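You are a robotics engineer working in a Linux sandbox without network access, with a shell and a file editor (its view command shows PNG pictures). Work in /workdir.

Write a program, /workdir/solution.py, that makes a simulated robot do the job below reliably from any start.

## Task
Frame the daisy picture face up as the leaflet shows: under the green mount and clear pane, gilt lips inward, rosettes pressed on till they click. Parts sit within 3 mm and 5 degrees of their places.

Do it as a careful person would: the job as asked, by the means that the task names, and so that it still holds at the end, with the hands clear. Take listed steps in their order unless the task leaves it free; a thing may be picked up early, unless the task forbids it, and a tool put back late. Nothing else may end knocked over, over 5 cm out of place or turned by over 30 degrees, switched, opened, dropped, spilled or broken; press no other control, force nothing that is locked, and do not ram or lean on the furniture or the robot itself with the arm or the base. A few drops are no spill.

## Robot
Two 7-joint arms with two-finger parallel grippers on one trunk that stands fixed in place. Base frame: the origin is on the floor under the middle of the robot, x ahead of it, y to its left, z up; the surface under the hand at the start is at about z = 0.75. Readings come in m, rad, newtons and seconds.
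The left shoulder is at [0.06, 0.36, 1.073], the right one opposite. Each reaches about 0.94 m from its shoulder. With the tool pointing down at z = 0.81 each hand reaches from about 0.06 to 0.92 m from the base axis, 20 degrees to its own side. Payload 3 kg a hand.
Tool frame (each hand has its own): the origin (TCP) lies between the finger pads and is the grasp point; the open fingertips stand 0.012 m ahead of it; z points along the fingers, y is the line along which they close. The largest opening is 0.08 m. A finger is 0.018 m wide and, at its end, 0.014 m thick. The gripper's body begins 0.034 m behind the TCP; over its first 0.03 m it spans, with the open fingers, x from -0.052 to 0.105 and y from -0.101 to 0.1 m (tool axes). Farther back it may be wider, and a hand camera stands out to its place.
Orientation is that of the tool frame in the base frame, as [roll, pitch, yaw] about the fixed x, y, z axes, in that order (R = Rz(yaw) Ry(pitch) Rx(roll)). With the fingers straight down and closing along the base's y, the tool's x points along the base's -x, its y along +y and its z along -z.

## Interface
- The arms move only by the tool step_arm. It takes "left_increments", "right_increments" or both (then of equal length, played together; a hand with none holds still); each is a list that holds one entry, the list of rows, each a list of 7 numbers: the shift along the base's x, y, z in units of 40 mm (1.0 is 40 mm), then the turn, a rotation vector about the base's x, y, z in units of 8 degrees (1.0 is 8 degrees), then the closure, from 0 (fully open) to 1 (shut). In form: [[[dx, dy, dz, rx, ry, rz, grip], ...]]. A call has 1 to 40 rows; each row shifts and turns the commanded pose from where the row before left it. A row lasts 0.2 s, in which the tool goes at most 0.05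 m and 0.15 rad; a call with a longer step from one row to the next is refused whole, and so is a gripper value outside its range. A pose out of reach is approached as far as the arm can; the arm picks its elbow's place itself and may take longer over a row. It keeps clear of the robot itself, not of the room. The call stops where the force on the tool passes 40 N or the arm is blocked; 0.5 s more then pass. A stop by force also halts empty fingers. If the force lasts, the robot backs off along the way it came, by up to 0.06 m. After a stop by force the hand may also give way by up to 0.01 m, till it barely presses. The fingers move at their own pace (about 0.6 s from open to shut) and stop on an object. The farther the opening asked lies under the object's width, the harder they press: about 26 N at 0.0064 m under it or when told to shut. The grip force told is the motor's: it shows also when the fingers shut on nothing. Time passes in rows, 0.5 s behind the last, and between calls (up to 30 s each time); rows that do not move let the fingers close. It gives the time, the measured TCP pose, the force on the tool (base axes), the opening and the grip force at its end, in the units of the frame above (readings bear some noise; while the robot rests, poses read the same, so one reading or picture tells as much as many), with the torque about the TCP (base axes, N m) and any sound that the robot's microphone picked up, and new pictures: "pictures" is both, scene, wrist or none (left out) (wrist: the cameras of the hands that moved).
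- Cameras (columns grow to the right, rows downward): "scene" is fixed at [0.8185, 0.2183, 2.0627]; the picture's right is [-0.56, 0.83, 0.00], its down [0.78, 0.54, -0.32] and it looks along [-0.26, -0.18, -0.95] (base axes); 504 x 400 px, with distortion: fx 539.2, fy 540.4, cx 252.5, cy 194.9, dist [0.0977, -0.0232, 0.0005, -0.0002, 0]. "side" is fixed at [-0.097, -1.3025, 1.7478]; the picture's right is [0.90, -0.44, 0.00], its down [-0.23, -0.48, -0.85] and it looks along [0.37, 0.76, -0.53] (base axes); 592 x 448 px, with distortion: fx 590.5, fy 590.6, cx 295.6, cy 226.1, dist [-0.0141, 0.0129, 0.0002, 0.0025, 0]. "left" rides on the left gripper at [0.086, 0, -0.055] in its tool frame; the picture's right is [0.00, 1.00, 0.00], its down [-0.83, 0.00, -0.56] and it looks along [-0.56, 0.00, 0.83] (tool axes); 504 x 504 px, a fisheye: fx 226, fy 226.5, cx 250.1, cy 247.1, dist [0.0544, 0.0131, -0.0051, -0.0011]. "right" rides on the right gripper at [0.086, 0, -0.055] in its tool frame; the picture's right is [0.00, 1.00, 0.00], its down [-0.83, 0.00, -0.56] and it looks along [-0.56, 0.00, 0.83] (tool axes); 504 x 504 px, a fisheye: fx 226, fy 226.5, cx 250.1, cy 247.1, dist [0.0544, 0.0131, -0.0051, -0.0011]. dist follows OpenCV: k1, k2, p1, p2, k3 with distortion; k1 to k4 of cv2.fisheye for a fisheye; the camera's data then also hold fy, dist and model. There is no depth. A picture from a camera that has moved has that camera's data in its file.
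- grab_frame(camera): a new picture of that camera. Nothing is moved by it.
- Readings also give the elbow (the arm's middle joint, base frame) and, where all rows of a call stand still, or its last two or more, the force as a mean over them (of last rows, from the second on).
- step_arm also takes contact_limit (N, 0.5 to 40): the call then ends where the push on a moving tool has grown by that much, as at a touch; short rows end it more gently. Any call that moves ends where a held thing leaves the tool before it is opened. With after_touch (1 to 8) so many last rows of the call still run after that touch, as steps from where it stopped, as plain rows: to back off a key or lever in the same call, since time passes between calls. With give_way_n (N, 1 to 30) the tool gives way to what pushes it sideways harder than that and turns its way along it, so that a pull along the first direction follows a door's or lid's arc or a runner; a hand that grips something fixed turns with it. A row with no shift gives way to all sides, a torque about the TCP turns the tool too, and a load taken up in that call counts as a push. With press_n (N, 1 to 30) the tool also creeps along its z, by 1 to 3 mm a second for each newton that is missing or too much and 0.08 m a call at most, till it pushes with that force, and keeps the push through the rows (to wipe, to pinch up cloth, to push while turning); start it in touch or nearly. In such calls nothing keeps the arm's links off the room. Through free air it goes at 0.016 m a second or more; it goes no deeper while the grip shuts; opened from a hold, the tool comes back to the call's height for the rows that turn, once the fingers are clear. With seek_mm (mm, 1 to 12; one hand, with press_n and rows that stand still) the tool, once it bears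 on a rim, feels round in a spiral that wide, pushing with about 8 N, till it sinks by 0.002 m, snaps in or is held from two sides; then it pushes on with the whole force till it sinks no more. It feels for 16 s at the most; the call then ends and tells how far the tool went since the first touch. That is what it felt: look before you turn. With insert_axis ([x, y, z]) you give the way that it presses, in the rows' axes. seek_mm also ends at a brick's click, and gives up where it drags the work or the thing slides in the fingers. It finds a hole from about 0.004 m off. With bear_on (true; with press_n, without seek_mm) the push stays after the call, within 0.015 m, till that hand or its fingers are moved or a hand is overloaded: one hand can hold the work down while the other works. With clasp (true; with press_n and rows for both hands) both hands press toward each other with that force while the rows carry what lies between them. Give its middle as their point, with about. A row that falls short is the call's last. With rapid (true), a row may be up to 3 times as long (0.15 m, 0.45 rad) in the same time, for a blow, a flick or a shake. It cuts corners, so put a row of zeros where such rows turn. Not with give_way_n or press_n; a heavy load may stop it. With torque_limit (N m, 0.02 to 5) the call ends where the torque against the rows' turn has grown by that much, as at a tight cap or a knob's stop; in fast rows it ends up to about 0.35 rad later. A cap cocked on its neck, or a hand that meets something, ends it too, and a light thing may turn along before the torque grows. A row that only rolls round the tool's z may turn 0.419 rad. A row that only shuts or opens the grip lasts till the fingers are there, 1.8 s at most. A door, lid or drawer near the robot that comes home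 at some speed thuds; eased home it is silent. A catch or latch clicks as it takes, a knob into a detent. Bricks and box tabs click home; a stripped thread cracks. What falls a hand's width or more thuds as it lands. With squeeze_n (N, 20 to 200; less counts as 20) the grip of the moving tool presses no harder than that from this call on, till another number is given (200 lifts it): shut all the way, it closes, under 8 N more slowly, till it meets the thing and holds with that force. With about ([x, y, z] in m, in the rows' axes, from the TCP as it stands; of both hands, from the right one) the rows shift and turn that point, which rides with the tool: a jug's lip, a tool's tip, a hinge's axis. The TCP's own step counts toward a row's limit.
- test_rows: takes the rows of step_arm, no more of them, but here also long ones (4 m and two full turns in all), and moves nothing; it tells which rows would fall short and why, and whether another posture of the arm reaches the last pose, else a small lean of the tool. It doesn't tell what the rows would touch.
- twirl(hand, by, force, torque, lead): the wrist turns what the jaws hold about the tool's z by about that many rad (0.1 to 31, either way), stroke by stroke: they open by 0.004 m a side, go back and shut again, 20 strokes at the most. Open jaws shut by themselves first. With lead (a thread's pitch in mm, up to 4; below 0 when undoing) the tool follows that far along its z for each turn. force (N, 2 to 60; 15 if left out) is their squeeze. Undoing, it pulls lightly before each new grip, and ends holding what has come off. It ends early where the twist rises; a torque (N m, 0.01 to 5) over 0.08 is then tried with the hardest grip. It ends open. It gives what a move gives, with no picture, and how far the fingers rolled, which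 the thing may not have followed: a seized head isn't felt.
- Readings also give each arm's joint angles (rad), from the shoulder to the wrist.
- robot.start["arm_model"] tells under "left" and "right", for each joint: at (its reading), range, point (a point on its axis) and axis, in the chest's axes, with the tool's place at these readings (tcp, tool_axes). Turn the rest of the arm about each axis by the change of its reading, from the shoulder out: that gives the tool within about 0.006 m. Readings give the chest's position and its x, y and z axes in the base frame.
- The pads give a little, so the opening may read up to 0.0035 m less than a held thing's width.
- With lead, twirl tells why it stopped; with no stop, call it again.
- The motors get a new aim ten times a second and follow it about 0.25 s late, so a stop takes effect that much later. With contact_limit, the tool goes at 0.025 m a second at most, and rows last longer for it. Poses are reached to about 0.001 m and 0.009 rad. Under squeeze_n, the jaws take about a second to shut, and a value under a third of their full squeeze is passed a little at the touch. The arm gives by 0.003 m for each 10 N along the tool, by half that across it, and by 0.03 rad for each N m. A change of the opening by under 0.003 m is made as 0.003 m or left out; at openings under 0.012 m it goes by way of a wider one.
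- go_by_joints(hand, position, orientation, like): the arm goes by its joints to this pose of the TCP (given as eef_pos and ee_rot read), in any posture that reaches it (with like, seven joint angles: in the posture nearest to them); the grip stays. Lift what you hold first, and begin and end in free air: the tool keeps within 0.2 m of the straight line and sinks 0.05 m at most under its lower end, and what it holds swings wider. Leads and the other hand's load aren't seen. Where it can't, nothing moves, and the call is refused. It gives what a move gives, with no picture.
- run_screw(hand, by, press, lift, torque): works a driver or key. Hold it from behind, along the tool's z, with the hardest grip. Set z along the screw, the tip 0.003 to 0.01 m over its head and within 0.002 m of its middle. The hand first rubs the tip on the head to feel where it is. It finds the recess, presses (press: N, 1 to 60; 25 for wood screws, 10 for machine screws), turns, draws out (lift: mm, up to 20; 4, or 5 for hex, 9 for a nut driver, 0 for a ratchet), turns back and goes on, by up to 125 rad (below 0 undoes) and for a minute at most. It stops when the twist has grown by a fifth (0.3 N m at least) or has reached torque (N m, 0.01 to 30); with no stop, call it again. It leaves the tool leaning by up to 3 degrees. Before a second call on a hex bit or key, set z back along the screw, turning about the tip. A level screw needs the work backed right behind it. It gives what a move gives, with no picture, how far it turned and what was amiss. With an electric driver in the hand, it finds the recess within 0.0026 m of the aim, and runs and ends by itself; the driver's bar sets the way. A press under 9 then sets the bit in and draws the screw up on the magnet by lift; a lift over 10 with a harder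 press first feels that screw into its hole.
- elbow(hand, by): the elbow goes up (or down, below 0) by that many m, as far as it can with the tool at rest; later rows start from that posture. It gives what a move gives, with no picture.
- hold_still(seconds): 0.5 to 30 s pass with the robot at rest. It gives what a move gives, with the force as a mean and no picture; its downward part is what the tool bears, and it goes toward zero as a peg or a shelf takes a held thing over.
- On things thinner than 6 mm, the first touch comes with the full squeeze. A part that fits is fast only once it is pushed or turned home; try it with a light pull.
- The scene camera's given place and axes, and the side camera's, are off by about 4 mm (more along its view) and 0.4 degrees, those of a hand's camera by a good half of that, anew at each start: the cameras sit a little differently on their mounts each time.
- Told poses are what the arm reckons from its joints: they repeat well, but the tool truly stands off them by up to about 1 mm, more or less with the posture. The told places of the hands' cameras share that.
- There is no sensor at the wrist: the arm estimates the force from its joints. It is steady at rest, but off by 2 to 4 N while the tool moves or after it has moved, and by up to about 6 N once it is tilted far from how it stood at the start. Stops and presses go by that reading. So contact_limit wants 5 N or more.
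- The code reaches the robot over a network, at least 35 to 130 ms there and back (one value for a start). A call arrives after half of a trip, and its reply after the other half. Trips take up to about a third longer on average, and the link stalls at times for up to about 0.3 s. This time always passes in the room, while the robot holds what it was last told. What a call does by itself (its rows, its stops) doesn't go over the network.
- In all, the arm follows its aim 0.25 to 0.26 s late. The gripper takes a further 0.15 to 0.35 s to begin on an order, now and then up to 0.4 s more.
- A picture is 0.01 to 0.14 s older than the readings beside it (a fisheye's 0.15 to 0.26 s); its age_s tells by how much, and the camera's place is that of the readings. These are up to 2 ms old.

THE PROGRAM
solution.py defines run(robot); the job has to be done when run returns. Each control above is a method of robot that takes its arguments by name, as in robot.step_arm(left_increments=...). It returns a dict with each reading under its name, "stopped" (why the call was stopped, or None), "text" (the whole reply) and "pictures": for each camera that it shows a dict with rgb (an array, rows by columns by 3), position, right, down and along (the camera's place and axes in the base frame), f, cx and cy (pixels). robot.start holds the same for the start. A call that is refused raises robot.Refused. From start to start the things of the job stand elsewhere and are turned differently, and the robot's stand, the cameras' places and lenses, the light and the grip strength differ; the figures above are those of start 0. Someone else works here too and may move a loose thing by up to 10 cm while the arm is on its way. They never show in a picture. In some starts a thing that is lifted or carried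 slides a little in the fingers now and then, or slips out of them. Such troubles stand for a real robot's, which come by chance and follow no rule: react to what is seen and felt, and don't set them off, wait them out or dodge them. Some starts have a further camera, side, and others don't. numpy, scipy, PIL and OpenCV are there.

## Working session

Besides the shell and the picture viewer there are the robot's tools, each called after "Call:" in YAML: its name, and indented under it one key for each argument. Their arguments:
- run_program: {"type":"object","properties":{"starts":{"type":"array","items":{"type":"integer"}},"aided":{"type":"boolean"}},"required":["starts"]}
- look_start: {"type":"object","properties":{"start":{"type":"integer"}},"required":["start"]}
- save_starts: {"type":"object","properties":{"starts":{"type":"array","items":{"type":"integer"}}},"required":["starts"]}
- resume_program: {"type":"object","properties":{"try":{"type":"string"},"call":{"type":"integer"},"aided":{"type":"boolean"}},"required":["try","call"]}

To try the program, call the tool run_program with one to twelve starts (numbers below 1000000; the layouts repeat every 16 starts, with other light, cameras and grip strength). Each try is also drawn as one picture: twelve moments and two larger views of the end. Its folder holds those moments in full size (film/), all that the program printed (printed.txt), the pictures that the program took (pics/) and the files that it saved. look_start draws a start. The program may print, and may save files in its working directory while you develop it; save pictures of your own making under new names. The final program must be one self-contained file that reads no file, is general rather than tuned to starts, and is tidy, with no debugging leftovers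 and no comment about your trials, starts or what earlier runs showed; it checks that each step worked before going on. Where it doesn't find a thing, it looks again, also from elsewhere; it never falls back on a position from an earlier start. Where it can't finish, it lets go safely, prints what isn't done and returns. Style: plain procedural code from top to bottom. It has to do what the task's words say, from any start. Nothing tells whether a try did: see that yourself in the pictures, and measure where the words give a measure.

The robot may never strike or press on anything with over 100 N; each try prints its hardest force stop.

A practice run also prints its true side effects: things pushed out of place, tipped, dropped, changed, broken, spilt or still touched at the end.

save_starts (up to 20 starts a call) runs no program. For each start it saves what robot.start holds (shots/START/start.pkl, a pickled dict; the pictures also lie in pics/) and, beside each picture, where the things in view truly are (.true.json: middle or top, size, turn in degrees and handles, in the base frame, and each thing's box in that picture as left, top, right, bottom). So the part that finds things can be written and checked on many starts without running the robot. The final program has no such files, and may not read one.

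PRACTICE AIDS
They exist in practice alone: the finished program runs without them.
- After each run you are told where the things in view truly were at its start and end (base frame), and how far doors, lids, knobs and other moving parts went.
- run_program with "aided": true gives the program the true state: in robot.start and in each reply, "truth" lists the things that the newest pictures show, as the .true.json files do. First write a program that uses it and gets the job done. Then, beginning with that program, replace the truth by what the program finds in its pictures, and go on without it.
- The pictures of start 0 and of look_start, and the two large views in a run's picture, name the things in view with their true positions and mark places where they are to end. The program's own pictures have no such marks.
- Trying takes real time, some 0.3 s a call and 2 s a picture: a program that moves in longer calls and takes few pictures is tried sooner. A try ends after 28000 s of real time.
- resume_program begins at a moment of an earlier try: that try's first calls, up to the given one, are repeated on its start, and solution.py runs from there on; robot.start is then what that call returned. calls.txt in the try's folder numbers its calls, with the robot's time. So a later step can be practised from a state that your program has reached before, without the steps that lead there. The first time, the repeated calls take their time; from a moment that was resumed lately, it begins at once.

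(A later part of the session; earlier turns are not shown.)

```bash
cd /workdir && cat src/c1_vision.py src/c2_find.py
```

```text
# ---------------------------------------------------------------- shapes
# A shape is a list of convex solids, each of one material. A body is a shape at a pose.

NOTHING, WOOD, GOLD, SHEETING, MASKED = range(5)


def prism(outline, low, high, material):
    """An upright solid over a counter-clockwise outline: its bounding planes and points along its edges."""
    outline = np.array(outline, float)
    sides = np.roll(outline, -1, axis=0) - outline
    normals = np.column_stack([sides[:, 1], -sides[:, 0], np.zeros(len(sides))]) / np.linalg.norm(sides, axis=1, keepdims=True)
    edges = [(np.append(corner, z), np.append(side, 0)) for corner, side in zip(outline, sides) for z in (low, high)]
    edges += [(np.append(corner, low), (high - low) * UP) for corner in outline]
    points, tangents = [], []
    for start, span in edges:
        count = int(np.ceil(np.linalg.norm(span) / 0.003))
        points += [start + span * (i + 0.5) / count for i in range(count)]
        tangents += [span / np.linalg.norm(span)] * count
    return {'normals': np.vstack([normals, UP, -UP]), 'offsets': np.append((normals[:, :2] * outline).sum(1), [high, -low]),
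            'outline': outline, 'top': high, 'points': np.array(points), 'tangents': np.array(tangents), 'material': material}


def box(middle, half, low, high, material):
    return prism(np.array(middle) + np.array([(1, 1), (-1, 1), (-1, -1), (1, -1)]) * half, low, high, material)


def drum(middle, radius, low, high, material):
    return prism([middle + radius * turned(angle)[:2, 0] for angle in range(0, 360, 15)], low, high, material)


def rail_shape(length):
    """A rail about its middle, with x along it and the gilt lip toward y."""
    strips = ((-0.0095, 0.004, -0.007, 0.0, WOOD), (-0.0109, 0.0074, 0.0, 0.0068, WOOD), (0.0074, 0.0108, 0.0005, 0.006, GOLD))
    return [box((0, (near + far) / 2), (length / 2, (far - near) / 2), *rest) for near, far, *rest in strips]


CORNERS = [np.array([x, y]) for x in (1, -1) for y in (1, -1)]
SHAPE = {
    'long rail': rail_shape(SIZE['long rail'][0]),
    'short rail': rail_shape(SIZE['short rail'][0]),
    'rosette': [drum((0, 0), 0.0142, -0.0053, 0.0033, GOLD)],
    'sheet': [box((0, 0), SHEET[:2] / 2, -0.001, 0.001, SHEETING)],
    'mount': [box(side * (SHEET[:2] - BAND) / 2, np.where(side, BAND, SHEET[:2]) / 2, -0.001, 0.001, SHEETING)
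              for side in np.array([(1, 0), (-1, 0), (0, 1), (0, -1)])],
    'back': [box((0, 0), (0.08, 0.1), BOARD, 0, WOOD)]
    + [box(corner * (0.069, 0.089), (0.0106, 0.0106), 0, BLOCK, WOOD) for corner in CORNERS]
    + [box(corner * (0.07, 0.09), (0.003, 0.003), BLOCK, PEG, MASKED) for corner in CORNERS],
    'cleats': [box((x, 0), (0.006, 0.052), BOARD, 0.001, MASKED) for x in (0.0845, -0.0845)]
    + [box((0, y), (0.042, 0.006), BOARD, 0.001, MASKED) for y in (0.1045, -0.1045)],
    'pins': [box(corner * place, (0.002, 0.002), 0, PIN, NOTHING) for corner in CORNERS for place in ((0.072, 0.045), (0.03, 0.092))],
    'notched blocks': [box(corner * place, half, 0, BLOCK, NOTHING) for corner in CORNERS
                       for place, half in (((0.0723, 0.089), (0.0073, 0.0106)), ((0.069, 0.0923), (0.0106, 0.0073)))],
    'rack': [box((x, 0.25), (0.01, 0.067), BOARD, RACK, MASKED) for x in (0.025, -0.045)],
    'leaflet': [prism([(0.145, BOARD), (0.35, BOARD), (0.28, 0.265)], -0.213, 0.213, MASKED)],
    'board': [box(BOARD_MIDDLE, BOARD_HALF, TABLE, BOARD, NOTHING)],
    'hand': [box((-0.008, 0), (0.044, 0.101), -0.1, -0.034, MASKED), box((0.055, 0), (0.05, 0.045), -0.1, -0.034, MASKED),
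             box((0, 0), (0.06, 0.06), -0.24, -0.1, MASKED)],
    'jaw': [box((0, thick / 2), (0.01, thick / 2), -0.034, end, MASKED) for thick, end in ((0.015, TIP), (0.021, -0.004), (0.028, -0.013))],
    'gripper': [box((-0.012, 0), (0.04, 0.105), -0.15, -0.033, MASKED)],
    'finger': [box((0, 0.008), (0.011, 0.009), -0.012, 0.014, MASKED), box((0, 0.018), (0.013, 0.019), -0.04, -0.002, MASKED)],
}


def body(part):
    return SHAPE[part['kind']], part['p'], part['R']


def fixtures():
    origin, axes = state['frame']
    return [(SHAPE['cleats'] + SHAPE['rack'], origin, axes), (SHAPE['leaflet'], origin, axes @ turned(0, 0, 90))]


def back():
    return SHAPE['back'], *state['frame']


def board():
    return SHAPE['board'], *state['frame']


def sheet_shape(layer):
    return SHAPE.get(SHEETS[layer][0], SHAPE['sheet'])


def next_sheet(middle, axes):
    return sheet_shape(state['laid']), middle, axes


def laid_sheets():
    return [(SHAPE['sheet'], from_frame([0, 0, (layer + 0.5) * SHEET[2]]), state['frame'][1]) for layer in range(state['laid'])]


def racked_sheet(slot):
    return SHAPE['sheet'], from_frame([-0.01, slot, SHEET[1] / 2 - 0.001]), state['frame'][1] @ turned(0, 0, 90)


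def waiting_sheets():
    """The sheets whose turn comes after the present one's."""
    return [racked_sheet(slot) for _, slot in SHEETS[state['laid'] + 1:]]


def fingers_at(shape, position, axes, opening):
    return [(shape, position + side * opening / 2 * axes[:, 1], axes * (side, side, 1)) for side in (1, -1)]


def edge_points(bodies):
    return np.vstack([position + solid['points'] @ axes.T for shape, position, axes in bodies for solid in shape])


def reaches_into(points, bodies, margin):
    for shape, position, axes in bodies:
        local = (points - position) @ axes
        if any((local @ solid['normals'].T < solid['offsets'] + margin).all(axis=1).any() for solid in shape):
            return True
    return False


def clear_of(own, others, margin):
    """Whether some bodies keep a margin from some others and from the table."""
    points = edge_points(own)
    return not (points[:, 2].min() < level(TABLE) + margin or reaches_into(points, others, margin)
                or reaches_into(edge_points(others), own, margin))


def materials_met(origin, rays, bodies):
    """The material that each ray from a point meets first."""
    nearest, met = np.full(len(rays), np.inf), np.full(len(rays), NOTHING)
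    for shape, position, axes in bodies:
        start, directions = (origin - position) @ axes, rays @ axes
        for solid in shape:
            facing = directions @ solid['normals'].T + 1e-15
            crossing = (solid['offsets'] - solid['normals'] @ start) / facing
            enter = np.where(facing < 0, crossing, -np.inf).max(axis=1)
            hit = (0 < enter) & (enter < np.where(facing > 0, crossing, np.inf).min(axis=1)) & (enter < nearest)
            nearest[hit], met[hit] = enter[hit], solid['material']
    return met


# ---------------------------------------------------------------- pictures

def gripper_of(hand):
    return [(SHAPE['gripper'], *tool(hand))] + fingers_at(SHAPE['finger'], *tool(hand), width_held(hand))


def make_view(hand, picture):
    return {'hand': hand, 'picture': picture, 'gripper': gripper_of(hand),
            'rgb': cv2.GaussianBlur(picture['rgb'].astype(np.float32), (0, 0), 0.7) + 4}


def camera(view, correction=None):
    """A view's camera pose, with the shift and the turn found for that camera's mount."""
    picture = view['picture']
    correction = state['mount'][view['hand']] if correction is None else correction
    axes = np.column_stack([picture['right'], picture['down'], picture['along']])
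    return picture['position'] + axes @ correction[:3], axes @ Rotation.from_rotvec(correction[3:]).as_matrix()


def pixels(view, points):
    """Where points show in the fisheye picture, and whether they show at all."""
    picture = view['picture']
    position, axes = camera(view)
    local = (points - position) @ axes
    radius = np.hypot(local[..., 0], local[..., 1]) + 1e-12
    angle = np.arctan2(radius, local[..., 2])
    scale = angle * np.polyval([*picture['dist'][::-1], 1], angle ** 2) / radius
    u, v = picture['f'] * local[..., 0] * scale + picture['cx'], picture['fy'] * local[..., 1] * scale + picture['cy']
    rows, columns = view['rgb'].shape[:2]
    return u, v, (angle < 1.06) & (u > 1) & (u < columns - 2) & (v > 1) & (v < rows - 2)


def colours_at(view, points):
    """The colours at a two-way array of points, and where there are any."""
    u, v, shown = pixels(view, points)
    return cv2.remap(view['rgb'], u.astype(np.float32), v.astype(np.float32), cv2.INTER_LINEAR, borderMode=cv2.BORDER_REPLICATE), shown


def unmasked(view, points, bodies):
    origin = camera(view)[0]
    return (materials_met(origin, (points - origin).reshape(-1, 3), view['gripper'] + bodies) != MASKED).reshape(points.shape[:-1])


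def grid(middle, axes, half, pitch):
    """Points over a rectangle; x counts down the rows and y along the columns."""
    x, y = (pitch * np.arange(-round(reach / pitch), round(reach / pitch) + 1) for reach in half)
    return middle + x[:, None, None] * axes[:, 0] + y[None, :, None] * axes[:, 1]


def balance(view):
    """Scales a view's colours so that the bare board reads one in each of them."""
    points = grid(from_frame([*BOARD_MIDDLE, BOARD]), state['frame'][1], BOARD_HALF - 0.01, 0.01)
    colours, shown = colours_at(view, points)
    outside = (np.abs(to_frame(points)[..., :2]) > (0.1, 0.12)).any(axis=-1)
    bare = colours[shown & outside & unmasked(view, points, fixtures())]
    if len(bare) > 60:
        state['board_colour'][view['hand']] = np.median(bare, axis=0)
    view['rgb'] = view['rgb'] / state['board_colour'][view['hand']]
    return view


def likeness(colours):
    """How much colours look like dark wood and like gold, each from 0 to 1."""
    red, blue = np.log(colours[..., 0] / colours[..., 1]), np.log(colours[..., 2] / colours[..., 1])
    return {WOOD: np.clip((red + 0.62 * blue - 0.02) / 0.06, 0, 1),
            GOLD: np.clip((-blue - 0.1) / 0.2, 0, 1) * np.clip((red + 0.06) / 0.06, 0, 1)}


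# ---------------------------------------------------------------- fitting shapes to pictures

PIXEL = 1 / 226
CONTRAST = np.array([(0, 0, 0), (2.0, -3.5, 0.5), (0.5, 1.5, -2.0), (0, 0, 0)], np.float32)


def trace_edges(view, targets, others, span):
    """Seeks the targets' outlines within some pixels of where they should be.

    Gives the outline points that should show, which of them were found, and for each the plane through
    the camera, in the camera's axes, in which the edge was seen.
    """
    origin, axes = camera(view)
    points = edge_points(targets)
    tangents = np.vstack([solid['tangents'] @ turn.T for shape, _, turn in targets for solid in shape])
    own = np.concatenate([[solid['material']] * len(solid['points']) for shape, _, _ in targets for solid in shape])
    rays = (points - origin) / np.linalg.norm(points - origin, axis=1, keepdims=True)
    outward = np.cross(tangents, rays)
    usable = (own != MASKED) & (np.linalg.norm(outward, axis=1) > 0.2) & pixels(view, points)[2]
    points, tangents, own, rays, outward = (each[usable] for each in (points, tangents, own, rays, outward))
    outward *= PIXEL / np.linalg.norm(outward, axis=1, keepdims=True)
    bodies = view['gripper'] + targets + others
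    met = np.array([materials_met(origin, rays + step * outward, bodies) for step in (-2, -0.05, 0.05, 2)])
    flip = met[2] == own
    met[:, flip], outward[flip] = met[::-1, flip], -outward[flip]
    usable = (met[1] == own) & (met[2] != own) & (met[3] == met[2]) & (met != MASKED).all(axis=0)
    usable &= (own != WOOD) | ((met[2] != GOLD) & (met[0] == WOOD))
    points, tangents, own, rays, outward = (each[usable] for each in (points, tangents, own, rays, outward))
    if len(points) == 0:
        return points, np.zeros(0, bool), points
    steps = np.arange(-span - 1.5, span + 1.6, 0.5)
    colours, shown = colours_at(view, origin + rays[:, None] + steps[:, None] * outward[:, None])
    change, steps = colours[:, :-4] - colours[:, 4:], steps[2:-2]
    fall = np.where(own[:, None] == SHEETING, 2.5 * np.linalg.norm(change / (colours[:, :-4] + colours[:, 4:]), axis=2),
                    np.einsum('nsc,nc->ns', change, CONTRAST[own]))
    peaks = (fall[:, 1:-1] >= fall[:, :-2]) & (fall[:, 1:-1] > fall[:, 2:])
    rating = np.where(peaks, fall[:, 1:-1], 0) * np.exp(-0.5 * (steps[1:-1] / span) ** 2)
    rows, best = np.arange(len(points)), rating.argmax(axis=1) + 1
    before, at, after = (fall[rows, best + k] for k in (-1, 0, 1))
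    offset = steps[best] + 0.25 * (after - before) / np.maximum(2 * at - before - after, 1e-6)
    found = (rating.max(axis=1) > 0) & (at > 0.1) & shown[rows, best + 2]
    planes = np.cross(tangents, rays + offset[:, None] * outward)
    planes *= (np.sign((planes * outward).sum(axis=1)) / np.linalg.norm(planes, axis=1))[:, None]
    return points, found, planes @ axes


def fit(views, targets, others, doubt, spans, mount_doubt=None):
    """Moves the targets as one till their outlines lie on the edges in the pictures.

    The doubt tells how far the first target may be off, along and about its own axes. With a doubt
    about the mount, the camera is corrected too. Gives that target's pose and the share of the outline seen.
    """
    hand, (_, pivot, start_axes) = views[0]['hand'], targets[0]
    scale = np.array([*doubt[:3], *np.radians(doubt[3:]), 0.5])
    if mount_doubt:
        scale = np.array([*scale, *[mount_doubt[0]] * 3, *[np.radians(mount_doubt[1])] * 3])
    guess = np.zeros(len(scale))

    def motion(values):
        shift, spin = (values[:6] * scale[:6]).reshape(2, 3) @ start_axes.T
        return pivot + shift, Rotation.from_rotvec(spin).as_matrix()

    def misfit(values, edges):
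        position, turn = motion(values)
        errors = []
        for view, points, planes in edges:
            origin, axes = camera(view, values[7:] * scale[7:] if mount_doubt else None)
            rays = (position + points @ turn.T - origin) @ axes
            errors.append((planes * rays).sum(axis=1) / np.linalg.norm(rays, axis=1) / PIXEL + values[6] * scale[6])
        return np.concatenate(errors)

    def cost(values, edges, slack):
        errors = misfit(values, edges)
        return np.append(np.sign(errors) * slack * np.sqrt(np.log1p((errors / slack) ** 2)), values)

    for span in spans:
        position, turn = motion(guess)
        moved = [(shape, position + turn @ (place - pivot), turn @ axes) for shape, place, axes in targets]
        traced = [(view, *trace_edges(view, moved, others, span)) for view in views]
        edges = [(view, (points[found] - position) @ turn, planes[found]) for view, points, found, planes in traced]
        guess = least_squares(cost, guess, args=(edges, span / 4), method='lm', xtol=1e-4).x
        if mount_doubt:
            state['mount'][hand] = guess[7:] * scale[7:]
    position, turn = motion(guess)
    expected = sum(len(points) for _, points, _, _ in traced)
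    state['debug'] = (traced, misfit(guess, edges), guess[6] * scale[6])  # DEV
    return (position, turn @ start_axes), (np.abs(misfit(guess, edges)) < 1.0).sum() / max(expected, 30)


# ---------------------------------------------------------------- picking things out of pictures

FIRM = 1e-5
GROUND = ('board', 'cleats', 'pins', 'notched blocks', 'rack')


def mean_over(image, rows, columns):
    return cv2.blur(image.astype(np.float32), (columns, rows), borderType=cv2.BORDER_CONSTANT)


def spot_back(view):
    """The pose of the patch, as large as the back, that is darkest and reddest against its surroundings."""
    best = (-np.inf, None)
    for yaw in range(-15, 16, 5):
        points = grid(np.array([0.6, 0, 0.75 - TABLE]), turned(yaw), (0.4, 0.5), 0.004)
        colours, shown = colours_at(view, points)
        shown &= unmasked(view, points, [])
        logs = np.log(colours)
        rating = np.where(mean_over(shown, 47, 57) > 0.99, np.inf, -np.inf)
        for tone in ((logs[..., 0] - logs[..., 1]) / 0.14, -logs.mean(axis=-1) / 0.4):
            rating = np.minimum(rating, mean_over(tone, 41, 51) - mean_over(tone * shown, 55, 65) / (mean_over(shown, 55, 65) + 1e-6))
        if rating.max() > best[0]:
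            best = (rating.max(), (points[np.unravel_index(rating.argmax(), rating.shape)], turned(yaw)))
    return best[1]


def plan_view(view, height):
    """What a picture shows of wood and of gold around the camera, laid flat at a height in 2 mm squares."""
    origin, axes = camera(view)
    middle = np.array([*(origin + 0.15 * axes[:, 2])[:2], level(height)])
    points = grid(middle, np.eye(3), (0.28, 0.28), 0.002)
    colours, shown = colours_at(view, points)
    shown &= unmasked(view, points, fixtures()[1:])
    shown &= np.linalg.norm(points[..., :2] - origin[:2], axis=-1) < 1.7 * (origin[2] - middle[2])
    looks = likeness(colours)
    return middle, (looks[WOOD] * shown).astype(np.float32), (looks[GOLD] * shown).astype(np.float32)


def peaks_of(rating, least):
    if rating.max() <= least:
        return []
    rows, columns = np.nonzero((rating > least) & (rating >= cv2.dilate(rating, np.ones((9, 9)))))
    return [(float(rating[row, column]), 0.002 * (np.array([row, column, 0]) - [len(rating) // 2] * np.array([1, 1, 0])))
            for row, column in zip(rows, columns)]


def spot_rails(view, height):
    """Guesses at rails: bars of dark wood with a gilt line down one side."""
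    middle, wood, gold = plan_view(view, height)
    found = []
    for yaw in range(0, 180, 3):
        turn = cv2.getRotationMatrix2D((len(wood) // 2, len(wood) // 2), -yaw, 1)
        bar = mean_over(cv2.warpAffine(wood, turn, wood.shape), 3, 7)
        line = mean_over(cv2.dilate(cv2.warpAffine(gold, turn, gold.shape), np.ones((1, 3))), 9, 1)
        for side in (1, -1):
            local = np.minimum(np.roll(bar, side, axis=1), np.roll(np.minimum(2 * line, 1), -5 * side, axis=1))
            for kind in ('long rail', 'short rail'):
                half = int(SIZE[kind][0] / 0.004)
                weakest = cv2.erode(local, np.ones((2 * half - 7, 1)))
                beyond = np.maximum(np.roll(local, half + 7, axis=0), np.roll(local, -half - 7, axis=0))
                rating = 0.6 * mean_over(local, 2 * half + 1, 1) + 0.4 * weakest - 0.4 * beyond
                found += [{'kind': kind, 'rating': value, 'p': middle + turned(yaw) @ offset - 0.007 * UP,
                           'R': turned(yaw + 90 - 90 * side)} for value, offset in peaks_of(rating, 0.55)]
    return found


def spot_rosettes(view):
    """Guesses at rosettes: patches of gold as large as one."""
    middle, _, gold = plan_view(view, 0.0)
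    disc = cv2.getStructuringElement(cv2.MORPH_ELLIPSE, (13, 13)).astype(np.float32)
    rating = cv2.filter2D(cv2.GaussianBlur(gold, (0, 0), 1.5), -1, disc / disc.sum())
    return [{'kind': 'rosette', 'rating': value, 'p': middle + offset, 'R': np.eye(3)} for value, offset in peaks_of(rating, 0.65)]


def round_sheet(inset):
    """Points round a sheet, in its own axes, so far inside its outline."""
    along = np.linspace(-0.85, 0.85, 8)[:, None]
    sides = [normal * (SHEET / 2 - inset) + along * np.abs(np.cross(normal, UP)) * SHEET / 2
             for normal in (turned(yaw)[:, 0] for yaw in (0, 90, 180, 270))]
    return np.vstack(sides)


def sheet_poses(guesses):
    """Poses from rows of x, y, the height of the lowest corner, yaw, pitch and roll, all in the frame's axes."""
    axes = Rotation.from_euler('ZYX', guesses[:, 3:], degrees=True).as_matrix()
    return from_frame(guesses[:, :3] + np.outer(np.abs(axes[:, 2]) @ SHEET / 2, UP)), state['frame'][1] @ axes


def passing(sheet, origin, points):
    """How far outside a sheet's outline the rays from a camera through some points meet its plane."""
    start, rays = (origin - sheet[1]) @ sheet[2], (points - origin) @ sheet[2]
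    return (np.abs(start[:2] - rays[..., :2] * start[2] / (rays[..., 2:] + 1e-12)) - SHEET[:2] / 2).max(axis=-1)


def rate_sheets(views, guesses, margin):
    """How much greener than their surroundings the rims of sheets at these poses look, the other sheets' rims aside."""
    middles, axes = sheet_poses(guesses)
    points = middles[:, None] + np.vstack([round_sheet(min(margin, 0.007)), round_sheet(-margin)]) @ axes.transpose(0, 2, 1)
    rating = np.zeros(len(guesses))
    for view in views:
        colours, shown = colours_at(view, points)
        inside, outside = np.split(np.where(shown, np.log(colours[..., 1] / colours[..., 0]), np.nan), 2, axis=1)
        contrast = np.nan_to_num(np.clip((inside - outside - 0.01) / 0.04, -1, 1))
        for sheet in laid_sheets()[-1:] + waiting_sheets():
            inside, outside = np.split(passing(sheet, camera(view)[0], points), 2, axis=1)
            contrast[(inside < 0.004) & (outside > -0.004)] *= 0.3
        rating += contrast.mean(axis=1)
    return np.where((guesses[:, 2] < TABLE - 0.003) | (guesses[:, 2] > RACK + 0.003), -np.inf, rating)


def spot_sheet(views):
    """Guesses at the pose of a sheet that has fallen, best first, bred from a wide scatter of poses."""
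    random = np.random.default_rng(0)
    spread = random.choice([0.4, 1.0], (30000, 1)) * (0.07, 0, 0, 40, 15, 0)
    guesses = random.normal(0, spread) + random.uniform((0, -0.1, TABLE, 0, 0, -80), (0, 0.45, RACK, 0, 0, 80), spread.shape)
    for margin, kept in ((0.016, 400), (0.012, 250), (0.009, 150), (0.006, 80), (0.004, 40), (0.0025, 20)):
        guesses = guesses[np.argsort(-rate_sheets(views, guesses, margin))[:kept]]
        for _ in range(4):
            offspring = guesses[:, None] + random.normal(0, margin * np.array([0.5, 0.5, 0.5, 300, 300, 300]), (kept, 25, 6))
            offspring[:, 0] = guesses
            rating = rate_sheets(views, offspring.reshape(-1, 6), margin).reshape(kept, -1)
            guesses = offspring[np.arange(kept), rating.argmax(axis=1)]
    state['debug2'] = np.sort(-rating.max(axis=1))  # DEV
    return list(zip(*sheet_poses(guesses[np.argsort(-rating.max(axis=1))])))


def resting(middle, axes, pressed, inset):
    """The pose in which a sheet comes to rest on the kit under a load at an offset from its middle.

    The sheet counts as smaller by an inset. Also tells how far the kit reaches up through the given pose.
    """
    centre, own = to_frame(middle), state['frame'][1].T @ axes
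    stack = [dict(solid, top=(layer + 1) * SHEET[2]) for layer in range(state['laid']) for solid in sheet_shape(layer)]
    ground = stack + SHAPE['back'][:1] + SHAPE['back'][5:] + [solid for name in GROUND for solid in SHAPE[name]]
    supports = []
    for solid in next_sheet(middle, axes)[0]:
        outline = centre[:2] + (solid['outline'] * (1 - 2 * inset / SHEET[:2])) @ own[:2, :2].T
        supports += [(*corner, TABLE) for corner in outline]
        for other in ground:
            area, corners = cv2.intersectConvexConvex(np.float32(1000 * outline), np.float32(1000 * other['outline']))
            supports += [(*corner / 1000, other['top']) for corner in corners[:, 0]] if area > 0 else []
    supports = np.array(supports) - centre + SHEET[2] / 2 * UP
    plane = linprog([*(pressed @ state['frame'][1])[:2], 1], -np.column_stack([supports[:, :2], np.ones(len(supports))]),
                    -supports[:, 2], bounds=[(-2, 2), (-2, 2), (None, None)]).x
    normal = state['frame'][1] @ [-plane[0], -plane[1], 1]
    tilt = Rotation.align_vectors([normal], [axes[:, 2]])[0].as_matrix()
    return (middle + plane[2] * UP, tilt @ axes), (supports @ own[:, 2]).max() / own[2, 2]


def surroundings(part):
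    """All that may hide a part or run into its outline."""
    near = [other for other in state['loose'] + seated() if other is not part and np.linalg.norm(other['p'] - part['p']) < 0.18]
    return fixtures() + [back()] + ([board()] if past_rim(part['p']).any() else []) + laid_sheets() + [body(other) for other in near]


def best_of(fits):
    return max(fits, key=lambda found: found[0])


def fit_part(part, views, spans):
    """Corrects a part's pose from pictures and rates the result by the share of its outline that they bear out.

    Poses in which it lies flat or leans on the board's rim are preferred to others.
    """
    shape, rosette = SHAPE[part['kind']], part['kind'] == 'rosette'

    def fitted(height, axes, height_doubt, tilt_doubts, spans, penalty=0.0):
        doubt = (0.01, 0.01, height_doubt, *tilt_doubts, FIRM if rosette else 5)
        pose, share = fit(views, [(shape, np.array([*part['p'][:2], height]), axes)], surroundings(part), doubt, spans)
        return share - penalty, *pose

    fits = [fitted(part['p'][2], turned(heading(part['R'][:, 0])), 0.01, (FIRM, FIRM), spans, 0.1)]
    _, part['p'], part['R'] = fits[0]
    for height in level(np.array([BOARD, TABLE]) + SIZE[part['kind']][2] / 2):
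        if abs(part['p'][2] - height) < 0.003:
            fits.append(fitted(height, part['R'], FIRM, (FIRM, FIRM), spans[-2:]))
    outward = past_rim(part['p'], 0.004)
    if rosette and 0 < np.linalg.norm(outward) < 0.018:
        fits += [fitted(level(BOARD + 0.002), turned(frame_yaw() + heading(outward), tilt), 0.003, (FIRM, 2), spans[1:]) for tilt in (38, 45)]
    if best_of(fits)[0] < 0.8:
        tilts = [turned(frame_yaw() + yaw, 40) for yaw in (180, 90, -90, 0)] if rosette else [part['R']]
        fits += [fitted(part['p'][2], tilt, 0.01, (15, 15), spans, 0.15) for tilt in tilts]
    share, part['p'], part['R'] = best_of(fits)
    return share


def sunken(part):
    """Whether a part would have to lie inside the frame's plate or the table."""
    x, y, z = to_frame(part['p'])
    return z - SIZE[part['kind']][2] / 2 < (0 if abs(x) < 0.08 and abs(y) < 0.1 else TABLE) - 0.005


def taken_for(guess, part):
    """Whether a guess only repeats a part that is known already."""
    if gaps([footprint(guess)], [footprint(part)]).min() > -0.004:
        return False
    rosettes = (guess['kind'] == 'rosette') + (part['kind'] == 'rosette')
    return rosettes == 2 or guess['rating'] < 0.7 or (rosettes == 0 and abs(guess['R'][:, 0] @ part['R'][:, 0]) > 0.95)


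def pick_out_parts(views):
    """Renews the list of loose parts from pictures."""
    guesses = []
    for view in views:
        guesses += spot_rosettes(view) + spot_rails(view, BOARD + 0.012)
    state['loose'] = []
    for guess in sorted(guesses, key=lambda guess: -guess['rating']):
        if not any(taken_for(guess, part) for part in state['loose'] + seated()):
            state['loose'].append(dict(guess, seen_by=set()))
    for part in state['loose']:
        part['share'] = fit_part(part, views, (10, 5, 2.5, 2))
    likely = sorted((part for part in state['loose'] if part['share'] > 0.5 and not sunken(part)), key=lambda part: -part['share'])
    state['loose'] = [part for kind in SEATS for part in [part for part in likely if part['kind'] == kind][:len(state['free'][kind])]]
```

```bash
cd /workdir && cat src/c3_look.py src/d_plan.py
```

```text
# ---------------------------------------------------------------- looking

NUDGED = (0.002, 0.002, 0.0003, FIRM, FIRM, 0.7)
LOOKOUTS = ((0.52, 0.06, 1.04), (0.42, 0.16, 1.08), (0.62, -0.04, 1.08))
ROUNDS = (
    (('left', -0.04, 0.27, 0), ('left', -0.04, 0.05, -60), ('right', -0.04, -0.1, 0), ('right', -0.04, -0.32, 0), ('right', 0, -0.2, 90)),
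    (('right', -0.06, -0.42, 45), ('right', -0.12, -0.12, 120), ('right', 0.02, 0.02, 0),
     ('left', -0.12, 0.08, -120), ('left', 0.02, 0.2, -90), ('left', -0.06, 0.42, -45)))


def snap(hand):
    state['reading'] = state['robot'].hold_still(seconds=0.5)
    return make_view(hand, state['robot'].grab_frame(camera=hand)['pictures'][hand])


def look_from(hand, point, yaw):
    """A picture from as near to a place as the hand gets with ease."""
    outward = point[:2] - SHOULDER[hand]
    distance = np.linalg.norm(outward)
    travel(hand, np.array([*(SHOULDER[hand] + outward * np.clip(distance, 0.36, 0.77) / distance), point[2]]), yaw)
    return balance(snap(hand))


def find_frame(hand):
    """Finds the frame's back, feels how high its plate lies and corrects the hand's camera on its outline."""
    call_on(hand)
    state['mount'][hand] = np.zeros(6)
    for x, y, z in LOOKOUTS:
        move(hand, (np.array([x, y * SIDE[hand], z]), (0, 0, 0), WIDE))
        view = snap(hand)
        state['frame'] = spot_back(view)
        state['frame'], share = fit([balance(view)], [back()], fixtures(), (0.01, 0.01, 0.005, FIRM, FIRM, 4), (8, 4, 2))
        if share > 0.7:
            break
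    else:
        raise Setback("the frame's back is not to be seen")
    yaws = frame_yaw() + SIDE[hand] * np.array([20, -70, -160])
    views = [look_from(hand, from_frame([0, 0, 0.085]) + 0.035 * turned(yaw)[:, 0], yaw) for yaw in yaws]
    plate = from_frame([0, 0, feel_height(hand, from_frame([0, 0, 0]), yaws[-1], 0.015)])
    pose, share = fit(views, [(SHAPE['back'], plate, state['frame'][1])], fixtures(),
                      (0.01, 0.01, FIRM, FIRM, FIRM, 3), (14, 7, 3, 2), (0.004, 0.5))
    if share < 0.6:
        raise Setback("the frame's back does not show clearly")
    state['frame'] = state['frames'][hand] = pose


def follow_frame(view, others, doubt=NUDGED, spans=(6, 3, 2)):
    """Keeps the frame's pose true to a picture, as the board may have been nudged."""
    targets = [back()] + [body(part) for part in seated()]
    (origin, axes), share = fit([view], targets, fixtures() + laid_sheets() + others, doubt, spans)
    if share > 0.4:
        by, turn = origin - state['frame'][0], axes @ state['frame'][1].T
        state['frames'] = {hand: (pose[0] + by, turn @ pose[1]) for hand, pose in state['frames'].items()}
        state['frame'] = origin, axes


def check_frame():
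    """Looks at the frame from above, in case the board has been pushed."""
    call_on('left')
    set_opening('left', WIDE)
    for height in (0.2, 0.11):
        follow_frame(look_from('left', from_frame([0.02, 0, height]), frame_yaw()), [], (0.01, 0.01, FIRM, FIRM, FIRM, 2), (14, 7, 3, 2))


def find_racked_sheet(slot):
    """The pose of the sheet that stands in a slot, or None."""
    set_opening('left', WIDE)
    shape, middle, axes = racked_sheet(slot)
    for x, y, z in ((0.04, -0.07, 0.225), (0.0, -0.1, 0.2), (-0.04, -0.06, 0.24)):
        view = look_from('left', from_frame([x, slot + y, z]), frame_yaw())
        for off in (0, 0.015, -0.015, 0.03, -0.03):
            sheet = (shape, middle + off * axes[:, 0], axes)
            pose, share = fit([view], [sheet], fixtures(), (0.01, FIRM, 0.002, 2, FIRM, FIRM), (12, 6, 3, 2))
            if share > 0.65 and abs(pose[1][2, 2]) < 0.1:
                return pose
    return None


def find_fallen_sheet():
    """The pose of the sheet that has left the rack but is not in the frame, or None."""
    call_on('left')
    set_opening('left', WIDE)
    views, others = [], [other for _, other, _ in laid_sheets() + waiting_sheets()]
    for places, needed in ((((0.04, 0.34), (0.04, 0.2), (0.04, 0.04)), 0.86), (((-0.04, -0.08), (-0.06, 0.14), (-0.04, 0.44)), 0.68)):
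        views += [look_from('left', from_frame([x, y, 0.24]), frame_yaw()) for x, y in places]
        guesses = spot_sheet(views)[:8]
        guesses += [resting(*guess, np.zeros(3), 0.0015)[0] for guess in guesses]
        fits = [fit(views, [next_sheet(*guess)], fixtures(), (0.005, 0.005, 0.005, 3, 3, 3), (6, 3, 2)) for guess in guesses]
        fits = [(share, *pose) for pose, share in fits if all(np.linalg.norm(pose[0] - other) > 0.005 for other in others)]
        share, middle, axes = best_of(fits + [(0, None, None)])
        note('  fallen', '%.2f 0' % share, *([mm(to_frame(middle)), np.round(Rotation.from_matrix(axes).as_euler('ZYX', degrees=True), 1)] if share else []))  # DEV
        if share > needed:
            return middle, axes @ turned(0 if axes[:, 0] @ state['frame'][1][:, 0] > 0 else 180)
    return None


def fit_held_sheet(view, middle, axes, edge):
    """The pose of a sheet that may have slid in the fingers, and the share of its outline seen."""
    slides = [axes @ turned(edge) @ [x, y, 0] for x in (0, 0.009, -0.009) for y in (0, -0.007, -0.014, -0.021, 0.007)]
    fits = [fit([view], [next_sheet(middle + by, axes)], fixtures(), (0.004, 0.004, 0.0005, 0.2, 0.2, 3), (12, 6, 3, 2)) for by in slides]
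    return max(fits, key=lambda found: found[1])


def look_at_held_sheet(hand, held, edge):
    """Measures with the other hand's camera how a hand holds the sheet that hangs over the frame."""
    (position, axes), other = tool(hand), other_hand(hand)
    expected, frame = (position + axes @ held[0], axes @ held[1] @ turned(-edge)), state['frames'][other]
    state['parked'][other] = False
    for x, z in ((0.0, 0.23), (0.04, 0.26)):
        move(other, (from_frame([x, 0.15 * SIDE[other], z]), (frame_yaw() - SIDE[other] * (90 + edge % 180 / 2), 0, 0), WIDE))
        view = balance(snap(other))
        view['gripper'] += gripper_of(hand)
        hiding = fixtures() + laid_sheets() + [next_sheet(expected[0] + frame[0] - state['frame'][0], expected[1])]
        frame, _ = fit([view], [(SHAPE['back'], *frame)], hiding, NUDGED, (6, 3, 2))
        offset = frame[0] - state['frame'][0]
        (middle, own), share = fit_held_sheet(view, expected[0] + offset, expected[1], edge)
        note('  sheet in hand', '%.2f' % share, mm(turned(-edge) @ expected[1].T @ (middle - offset - expected[0])), np.round(Rotation.from_matrix(expected[1].T @ own).as_rotvec(degrees=True), 1), mm(offset))  # DEV
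        if share > 0.65:
            break
    park(other)
    check_sheet_held(hand)
    slid = np.abs(edge_points([next_sheet(middle - offset, own)]) - edge_points([next_sheet(*expected)])).max() > 0.003
    return (axes.T @ (middle - offset - position), axes.T @ own @ turned(edge)) if slid and share > 0.5 else held


def survey():
    """Looks over the board till all the loose parts are found, from further places if need be."""
    views = []
    for places in ROUNDS:
        for hand, x, y, yaw in places:
            call_on(hand)
            set_opening(hand, WIDE)
            views.append(look_from(hand, from_frame([x, y, 0.17]), frame_yaw() + yaw))
        pick_out_parts(views)
        if len(state['loose']) == sum(len(seats) for seats in state['free'].values()):
            break
    state['surveyed'] = True


def look_at_part(hand, part, grasp):
    """Measures a part from close by, just before it is taken."""
    call_on(hand)
    set_opening(hand, 0.06)
    across = turned(grasp['yaw'])[:, 1]
    aside = -0.05 * np.sign(across @ (part['p'] - state['frame'][0])) * across
    views = [look_from(hand, grasp['position'] + offset, grasp['yaw']) for offset in (aside + 0.09 * UP, 0.05 * UP)]
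    part['share'] = fit_part(part, views, (10, 5, 2.5, 2))
    still_there = fit(views[-1:], [body(part)], surroundings(part), [FIRM] * 6, (2,))[1] > 0.4
    if part['share'] < 0.55 or not still_there or sunken(part):
        raise Setback(f"the {part['kind']} is not where it was seen")
    part['seen_by'].add(hand)


def look_at_held(plan):
    """Measures the frame and the part that hangs over it in one picture; gives the part's pose in the tool's axes."""
    hand, part, grasp = plan['hand'], plan['part'], plan['grasp']
    view, (position, axes) = balance(snap(hand)), tool(hand)
    turn = axes @ tool_axes((grasp['yaw'], 0, 0)).T
    middle, own = position + turn @ (part['p'] - grasp['position']), turn @ part['R']
    if part['kind'] == 'rosette':
        own, doubt = axes @ DOWN, (0.0005, 0.001, 0.003, FIRM, FIRM, FIRM)
    else:
        doubt = (0.001, 0.001, 0.003, FIRM, 1.5, 0.7)
    pose, share = fit([view], [(SHAPE[part['kind']], middle, own)], surroundings(part), doubt, (10, 5, 2.5, 2))
    if share < 0.4:
        raise Setback(f"the {part['kind']} does not show in the fingers")
    half = SIZE[part['kind']] / 2 + 0.001
    loose = [body(other) for other in state['loose'] if other is not part]
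    follow_frame(view, loose + [([box((0, 0), half[:2], -half[2], half[2], MASKED)], *pose)])
    return axes.T @ (pose[0] - position), axes.T @ pose[1]
# ---------------------------------------------------------------- planning
# Seen from above, each thing is a rectangle: x, y, half length, half width, yaw and the height of its top.

def rectangle(point, half, yaw, top):
    return [point[0], point[1], half[0], half[1], yaw, top]


def gaps(own, others):
    """The free distance from each of some rectangles to each of some others; negative where they overlap."""
    own, others = np.asarray(own, float)[:, None], np.asarray(others, float)[None]
    dx, dy = others[..., 0] - own[..., 0], others[..., 1] - own[..., 1]
    between = np.radians(others[..., 4] - own[..., 4])
    cos, sin = np.abs(np.cos(between)), np.abs(np.sin(between))
    found = []
    for a, b in ((own, others), (others, own)):
        c, s = np.cos(np.radians(a[..., 4])), np.sin(np.radians(a[..., 4]))
        found.append(np.abs(dx * c + dy * s) - a[..., 2] - b[..., 2] * cos - b[..., 3] * sin)
        found.append(np.abs(dy * c - dx * s) - a[..., 3] - b[..., 2] * sin - b[..., 3] * cos)
    return np.max(found, axis=0)


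def half_height(part):
    if part['kind'] == 'rosette':
        return 0.0145 * np.sin(np.radians(lean(part))) + 0.006 * abs(part['R'][2, 2])
    return np.abs(part['R'][2]) @ SIZE[part['kind']] / 2


def footprint(part):
    return rectangle(part['p'], SIZE[part['kind']] / 2, heading(part['R'][:, 0]), part['p'][2] + half_height(part))


def obstacles(but):
    """All that a finger might come down on, but for one part."""
    fixed = [(*BOARD_MIDDLE, *BOARD_HALF, BOARD), (0, 0, 0.081, 0.101, 0.007), (0, 0, 0.089, 0.051, 0.001),
             (0, 0, 0.041, 0.109, 0.001), (-0.01, 0.25, 0.042, 0.067, RACK), (0.25, 0, 0.1, 0.21, 0.26)]
    fixed += [(x, y, 0.012, 0.012, PEG) for x, y, _, _ in SEATS['rosette']]
    found = [rectangle(from_frame([x, y, 0]), half, frame_yaw(), level(top)) for x, y, *half, top in fixed]
    return np.array(found + [footprint(part) for part in state['loose'] + seated() if part is not but])


def hand_fits(position, yaw):
    """Whether the gripper's body and its camera stay off the leaflet."""
    leaflet = rectangle(from_frame([0.25 + 0.5 * (position[2] + 0.034 - level(BOARD)), 0, 0]), (0.1, 0.21), frame_yaw(), 0)
    camera = position + tool_axes((yaw, 0, 0))[:, 0] * 0.05
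    return gaps([rectangle(position, (0.052, 0.102), yaw, 0), rectangle(camera, (0.055, 0.045), yaw, 0)], [leaflet]).min() > 0.004


def approach_opening(kind):
    return SIZE[kind][1] + 0.008


def grasps(part):
    """The ways to take a part from above, best first.

    A firm grasp holds a level part deeply enough to seat it; any other only serves to lay it down afresh.
    """
    kind, tilted = part['kind'], lean(part) > 12
    if kind != 'rosette':
        reach = SIZE[kind][0] / 2 - 0.017
        yaws, offsets = heading(part['R'][:, 0]) + np.array([0, 180]), np.linspace(-reach, reach, 13)
    elif tilted:
        yaws, offsets = heading(part['R'][:, 2]) + np.array([0, 180]), np.linspace(-0.006, 0.006, 7)
    else:
        yaws, offsets = frame_yaw() + np.arange(0, 360, 15), [0.0]
    others = obstacles(part)
    top, bottom = part['p'][2] + half_height(part), part['p'][2] - half_height(part)
    deepest = max(bottom, level(TABLE)) + 0.0025
    found = []
    for yaw in yaws:
        for offset in offsets:
            along, across = turned(yaw)[:, 0], turned(yaw)[:, 1]
            point = part['p'] + offset * along
            fingers = [rectangle(point + side * (SIZE[kind][1] / 2 + 0.009) * across, (0.009, 0.009), yaw, 0) for side in (1, -1)]
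            free = gaps(fingers, others).min(axis=0)
            tip = max([deepest, *(others[free < 0.002, 5] + 0.0015)])
            position = np.array([*point[:2], tip + TIP])
            if top - tip < 0.003 or not hand_fits(position, yaw):
                continue
            room = min([0.008, *free[others[:, 5] + 0.001 > tip]])
            cost = (0.008 - room) * 10 + abs(offset) + (tip - deepest) * 20
            found.append({'position': position, 'yaw': yaw, 'cost': cost, 'firm': not tilted and top - tip > 0.008})
    return sorted(found, key=lambda grasp: grasp['cost'])


def carried_to(part, grasp, point, turn):
    """Where the hand stands once it has turned the part about the vertical and brought it to a point."""
    return point + turned(turn) @ (grasp['position'] - part['p']), grasp['yaw'] + turn


def seatings(part):
    """The ways to bring a part to a free seat in one go."""
    found = []
    for grasp in grasps(part):
        for hand in HANDS:
            if not grasp['firm'] or not within_reach(hand, grasp['position'], grasp['yaw']):
                continue
            for seat in state['free'][part['kind']]:
                point = from_frame(seat[:3])
                if part['kind'] == 'rosette':
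                    turns = frame_yaw() + heading([np.sign(seat[0]), np.sign(seat[1])]) + np.array([0, 90, -90]) - grasp['yaw']
                else:
                    turns = [frame_yaw() + seat[3] - heading(part['R'][:, 0])]
                for turn in turns:
                    position, yaw = carried_to(part, grasp, point, turn)
                    if within_reach(hand, position, yaw) and hand_fits(position, yaw):
                        swing = abs(wrist_turn(hand, position, yaw) - wrist_turn(hand, grasp['position'], grasp['yaw']))
                        cost = grasp['cost'] + 0.2 * np.linalg.norm(point - part['p']) + swing * 1e-4
                        found.append({'action': put_on, 'part': part, 'hand': hand, 'grasp': grasp, 'point': point,
                                      'turn': turn, 'seat': seat, 'cost': cost})
    return found


def free_spots(part):
    """Places on the board where the part can lie with room for the fingers, nearest first."""
    size, others = SIZE[part['kind']], obstacles(part)[1:]
    yaws = [0] if part['kind'] == 'rosette' else range(0, 360, 30)
    spots = np.array([rectangle(from_frame([x, y, 0]), size / 2 + 0.006, frame_yaw() + yaw, 0) for yaw in yaws
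                      for x in np.arange(-0.13, 0.12, 0.02) for y in np.arange(-0.29, 0.3, 0.02)])
    for_fingers = spots.copy()
    for_fingers[:, 2:4] = 0.02, size[1] / 2 + 0.024
    rims = [rectangle(from_frame([x, y, 0]), half, frame_yaw(), 0)
            for x, y, *half in ((-0.27, 0, 0.1, 1), (0, 0.43, 1, 0.1), (0, -0.43, 1, 0.1))]
    spots = spots[(gaps(spots, [*others, *rims]).min(axis=1) > 0) & (gaps(for_fingers, others).min(axis=1) > 0)]
    spots = spots[np.argsort(np.linalg.norm(spots[:, :2] - part['p'][:2], axis=1), kind='stable')]
    return [(np.array([x, y, level(BOARD) + size[2] / 2]), yaw) for x, y, _, _, yaw, _ in spots]


def relayings(part, away_from=None):
    """Ways to lay a part down elsewhere, so that it can be seated from there or is out of another's way."""
    spots = free_spots(part)
    for grasp in grasps(part):
        for hand in HANDS:
            if not within_reach(hand, grasp['position'], grasp['yaw']):
                continue
            for point, spot_yaw in spots:
                turn = 0 if part['kind'] == 'rosette' else spot_yaw - heading(part['R'][:, 0])
                position, yaw = carried_to(part, grasp, point, turn)
                if not (within_reach(hand, position, yaw) and hand_fits(position, yaw)):
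                    continue
                before = dict(part)
                part.update(p=point, R=turned(spot_yaw))
                if away_from is None:
                    useful = any(can_follow(plan, from_here=False) for plan in sorted_by_cost(seatings(part))[:2])
                else:
                    useful = gaps([footprint(part)], [footprint(away_from)]).min() > 0.03
                part.update(before)
                if useful:
                    yield {'action': lay_down, 'part': part, 'hand': hand, 'grasp': grasp, 'point': point, 'turn': turn}
                    break


def draggings(part):
    """Ways to slide a part with the fingertips, never toward the table's edge, to where the fingers can take it."""
    start, along, others = part['p'], part['R'][:, 0], obstacles(part)
    others = others[others[:, 5] > start[2] - half_height(part) + 0.004]
    least = np.minimum(gaps([footprint(part)], others)[0] - 0.002, 0.004)
    spread, steps = 0.0 if part['kind'] == 'rosette' else 0.03, np.arange(-6, 7) * 0.015
    holds = [(hand, start + side * spread * along + (half_height(part) + TIP) * UP, heading(along) + turn, opening)
             for turn, opening in ((90, spread), (-90, spread), (0, 0), (180, 0)) for side in (0, 1, -1) for hand in HANDS]
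    for x, y in sorted(((x, y) for x in steps for y in steps), key=lambda offset: np.hypot(*offset))[1:]:
        by = state['frame'][1] @ [x, y, 0]
        swept = [footprint(dict(part, p=start + share * by)) for share in (0.25, 0.5, 0.75, 1)]
        tips_off = past_rim(start + by).any() and not past_rim(start).any()
        if (x < 0 and to_frame(start + by)[0] < -0.14) or tips_off or (gaps(swept, others) < least).any():
            continue
        part['p'] = start + by
        useful = any(grasp['firm'] and grasp['cost'] < 0.06 for grasp in grasps(part))
        part['p'] = start
        for hand, position, yaw, opening in holds if useful else ():
            if all(within_reach(hand, place, yaw) and hand_fits(place, yaw) for place in (position, position + by)):
                yield {'action': drag, 'part': part, 'hand': hand, 'grasp': {'position': position, 'yaw': yaw},
                       'point': start + by, 'turn': 0, 'opening': opening}


def sorted_by_cost(plans):
    return sorted(plans, key=lambda plan: plan['cost'])


def carry_height(part, grasp):
    bottom = part['p'][2] - half_height(part)
    tallest = RACK if part['kind'] == 'rosette' else PEG
    return max(level(tallest + 0.012), bottom + 0.02) + grasp['position'][2] - bottom


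def times_failed(hand, grasp):
    return sum(hand == tried and np.linalg.norm(grasp['position'] - other['position']) < 0.015
               and abs(wrapped(grasp['yaw'] - other['yaw'])) < 25 for tried, other in state['failed'])


def can_follow(plan, from_here=True):
    """Whether the arm can do a plan without meeting the robot's own body or the end of a joint."""
    hand, part, grasp = plan['hand'], plan['part'], plan['grasp']
    if not from_here:
        return np.linalg.norm(grasp['position'][:2] - SHOULDER[hand]) > 0.33
    if times_failed(hand, grasp) >= 2:
        return False
    call_on(hand)
    way = route(tool(hand)[0], attitude_of(hand)[0], grasp['position'], grasp['yaw'], level(0.07))
    height = grasp['position'][2] if plan['action'] is drag else carry_height(part, grasp)
    return arm_follows(hand, way + route(grasp['position'], grasp['yaw'], *carried_to(part, grasp, plan['point'], plan['turn']), height))


def choose(kind):
    """The next thing to do toward seating the parts of one kind."""
    parts = [part for part in state['loose'] if part['kind'] == kind]
    refused = set()
    for plan in sorted_by_cost([plan for part in parts for plan in seatings(part)]):
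        key = (plan['hand'], id(plan['grasp']))
        if key not in refused and len(refused) < 30 and can_follow(plan):
            return plan
        refused.add(key)
    for part in parts:
        for plan in relayings(part):
            if can_follow(plan):
                return plan
    for part in parts:
        for plan in draggings(part):
            if can_follow(plan):
                return plan
    for part in parts:
        for other in sorted(state['loose'], key=lambda other: gaps([footprint(part)], [footprint(other)]).min()):
            if other is not part and gaps([footprint(part)], [footprint(other)]).min() < 0.025:
                for plan in relayings(other, away_from=part):
                    if can_follow(plan):
                        return plan
    raise Setback(f'there is no way to take a {kind}')
```

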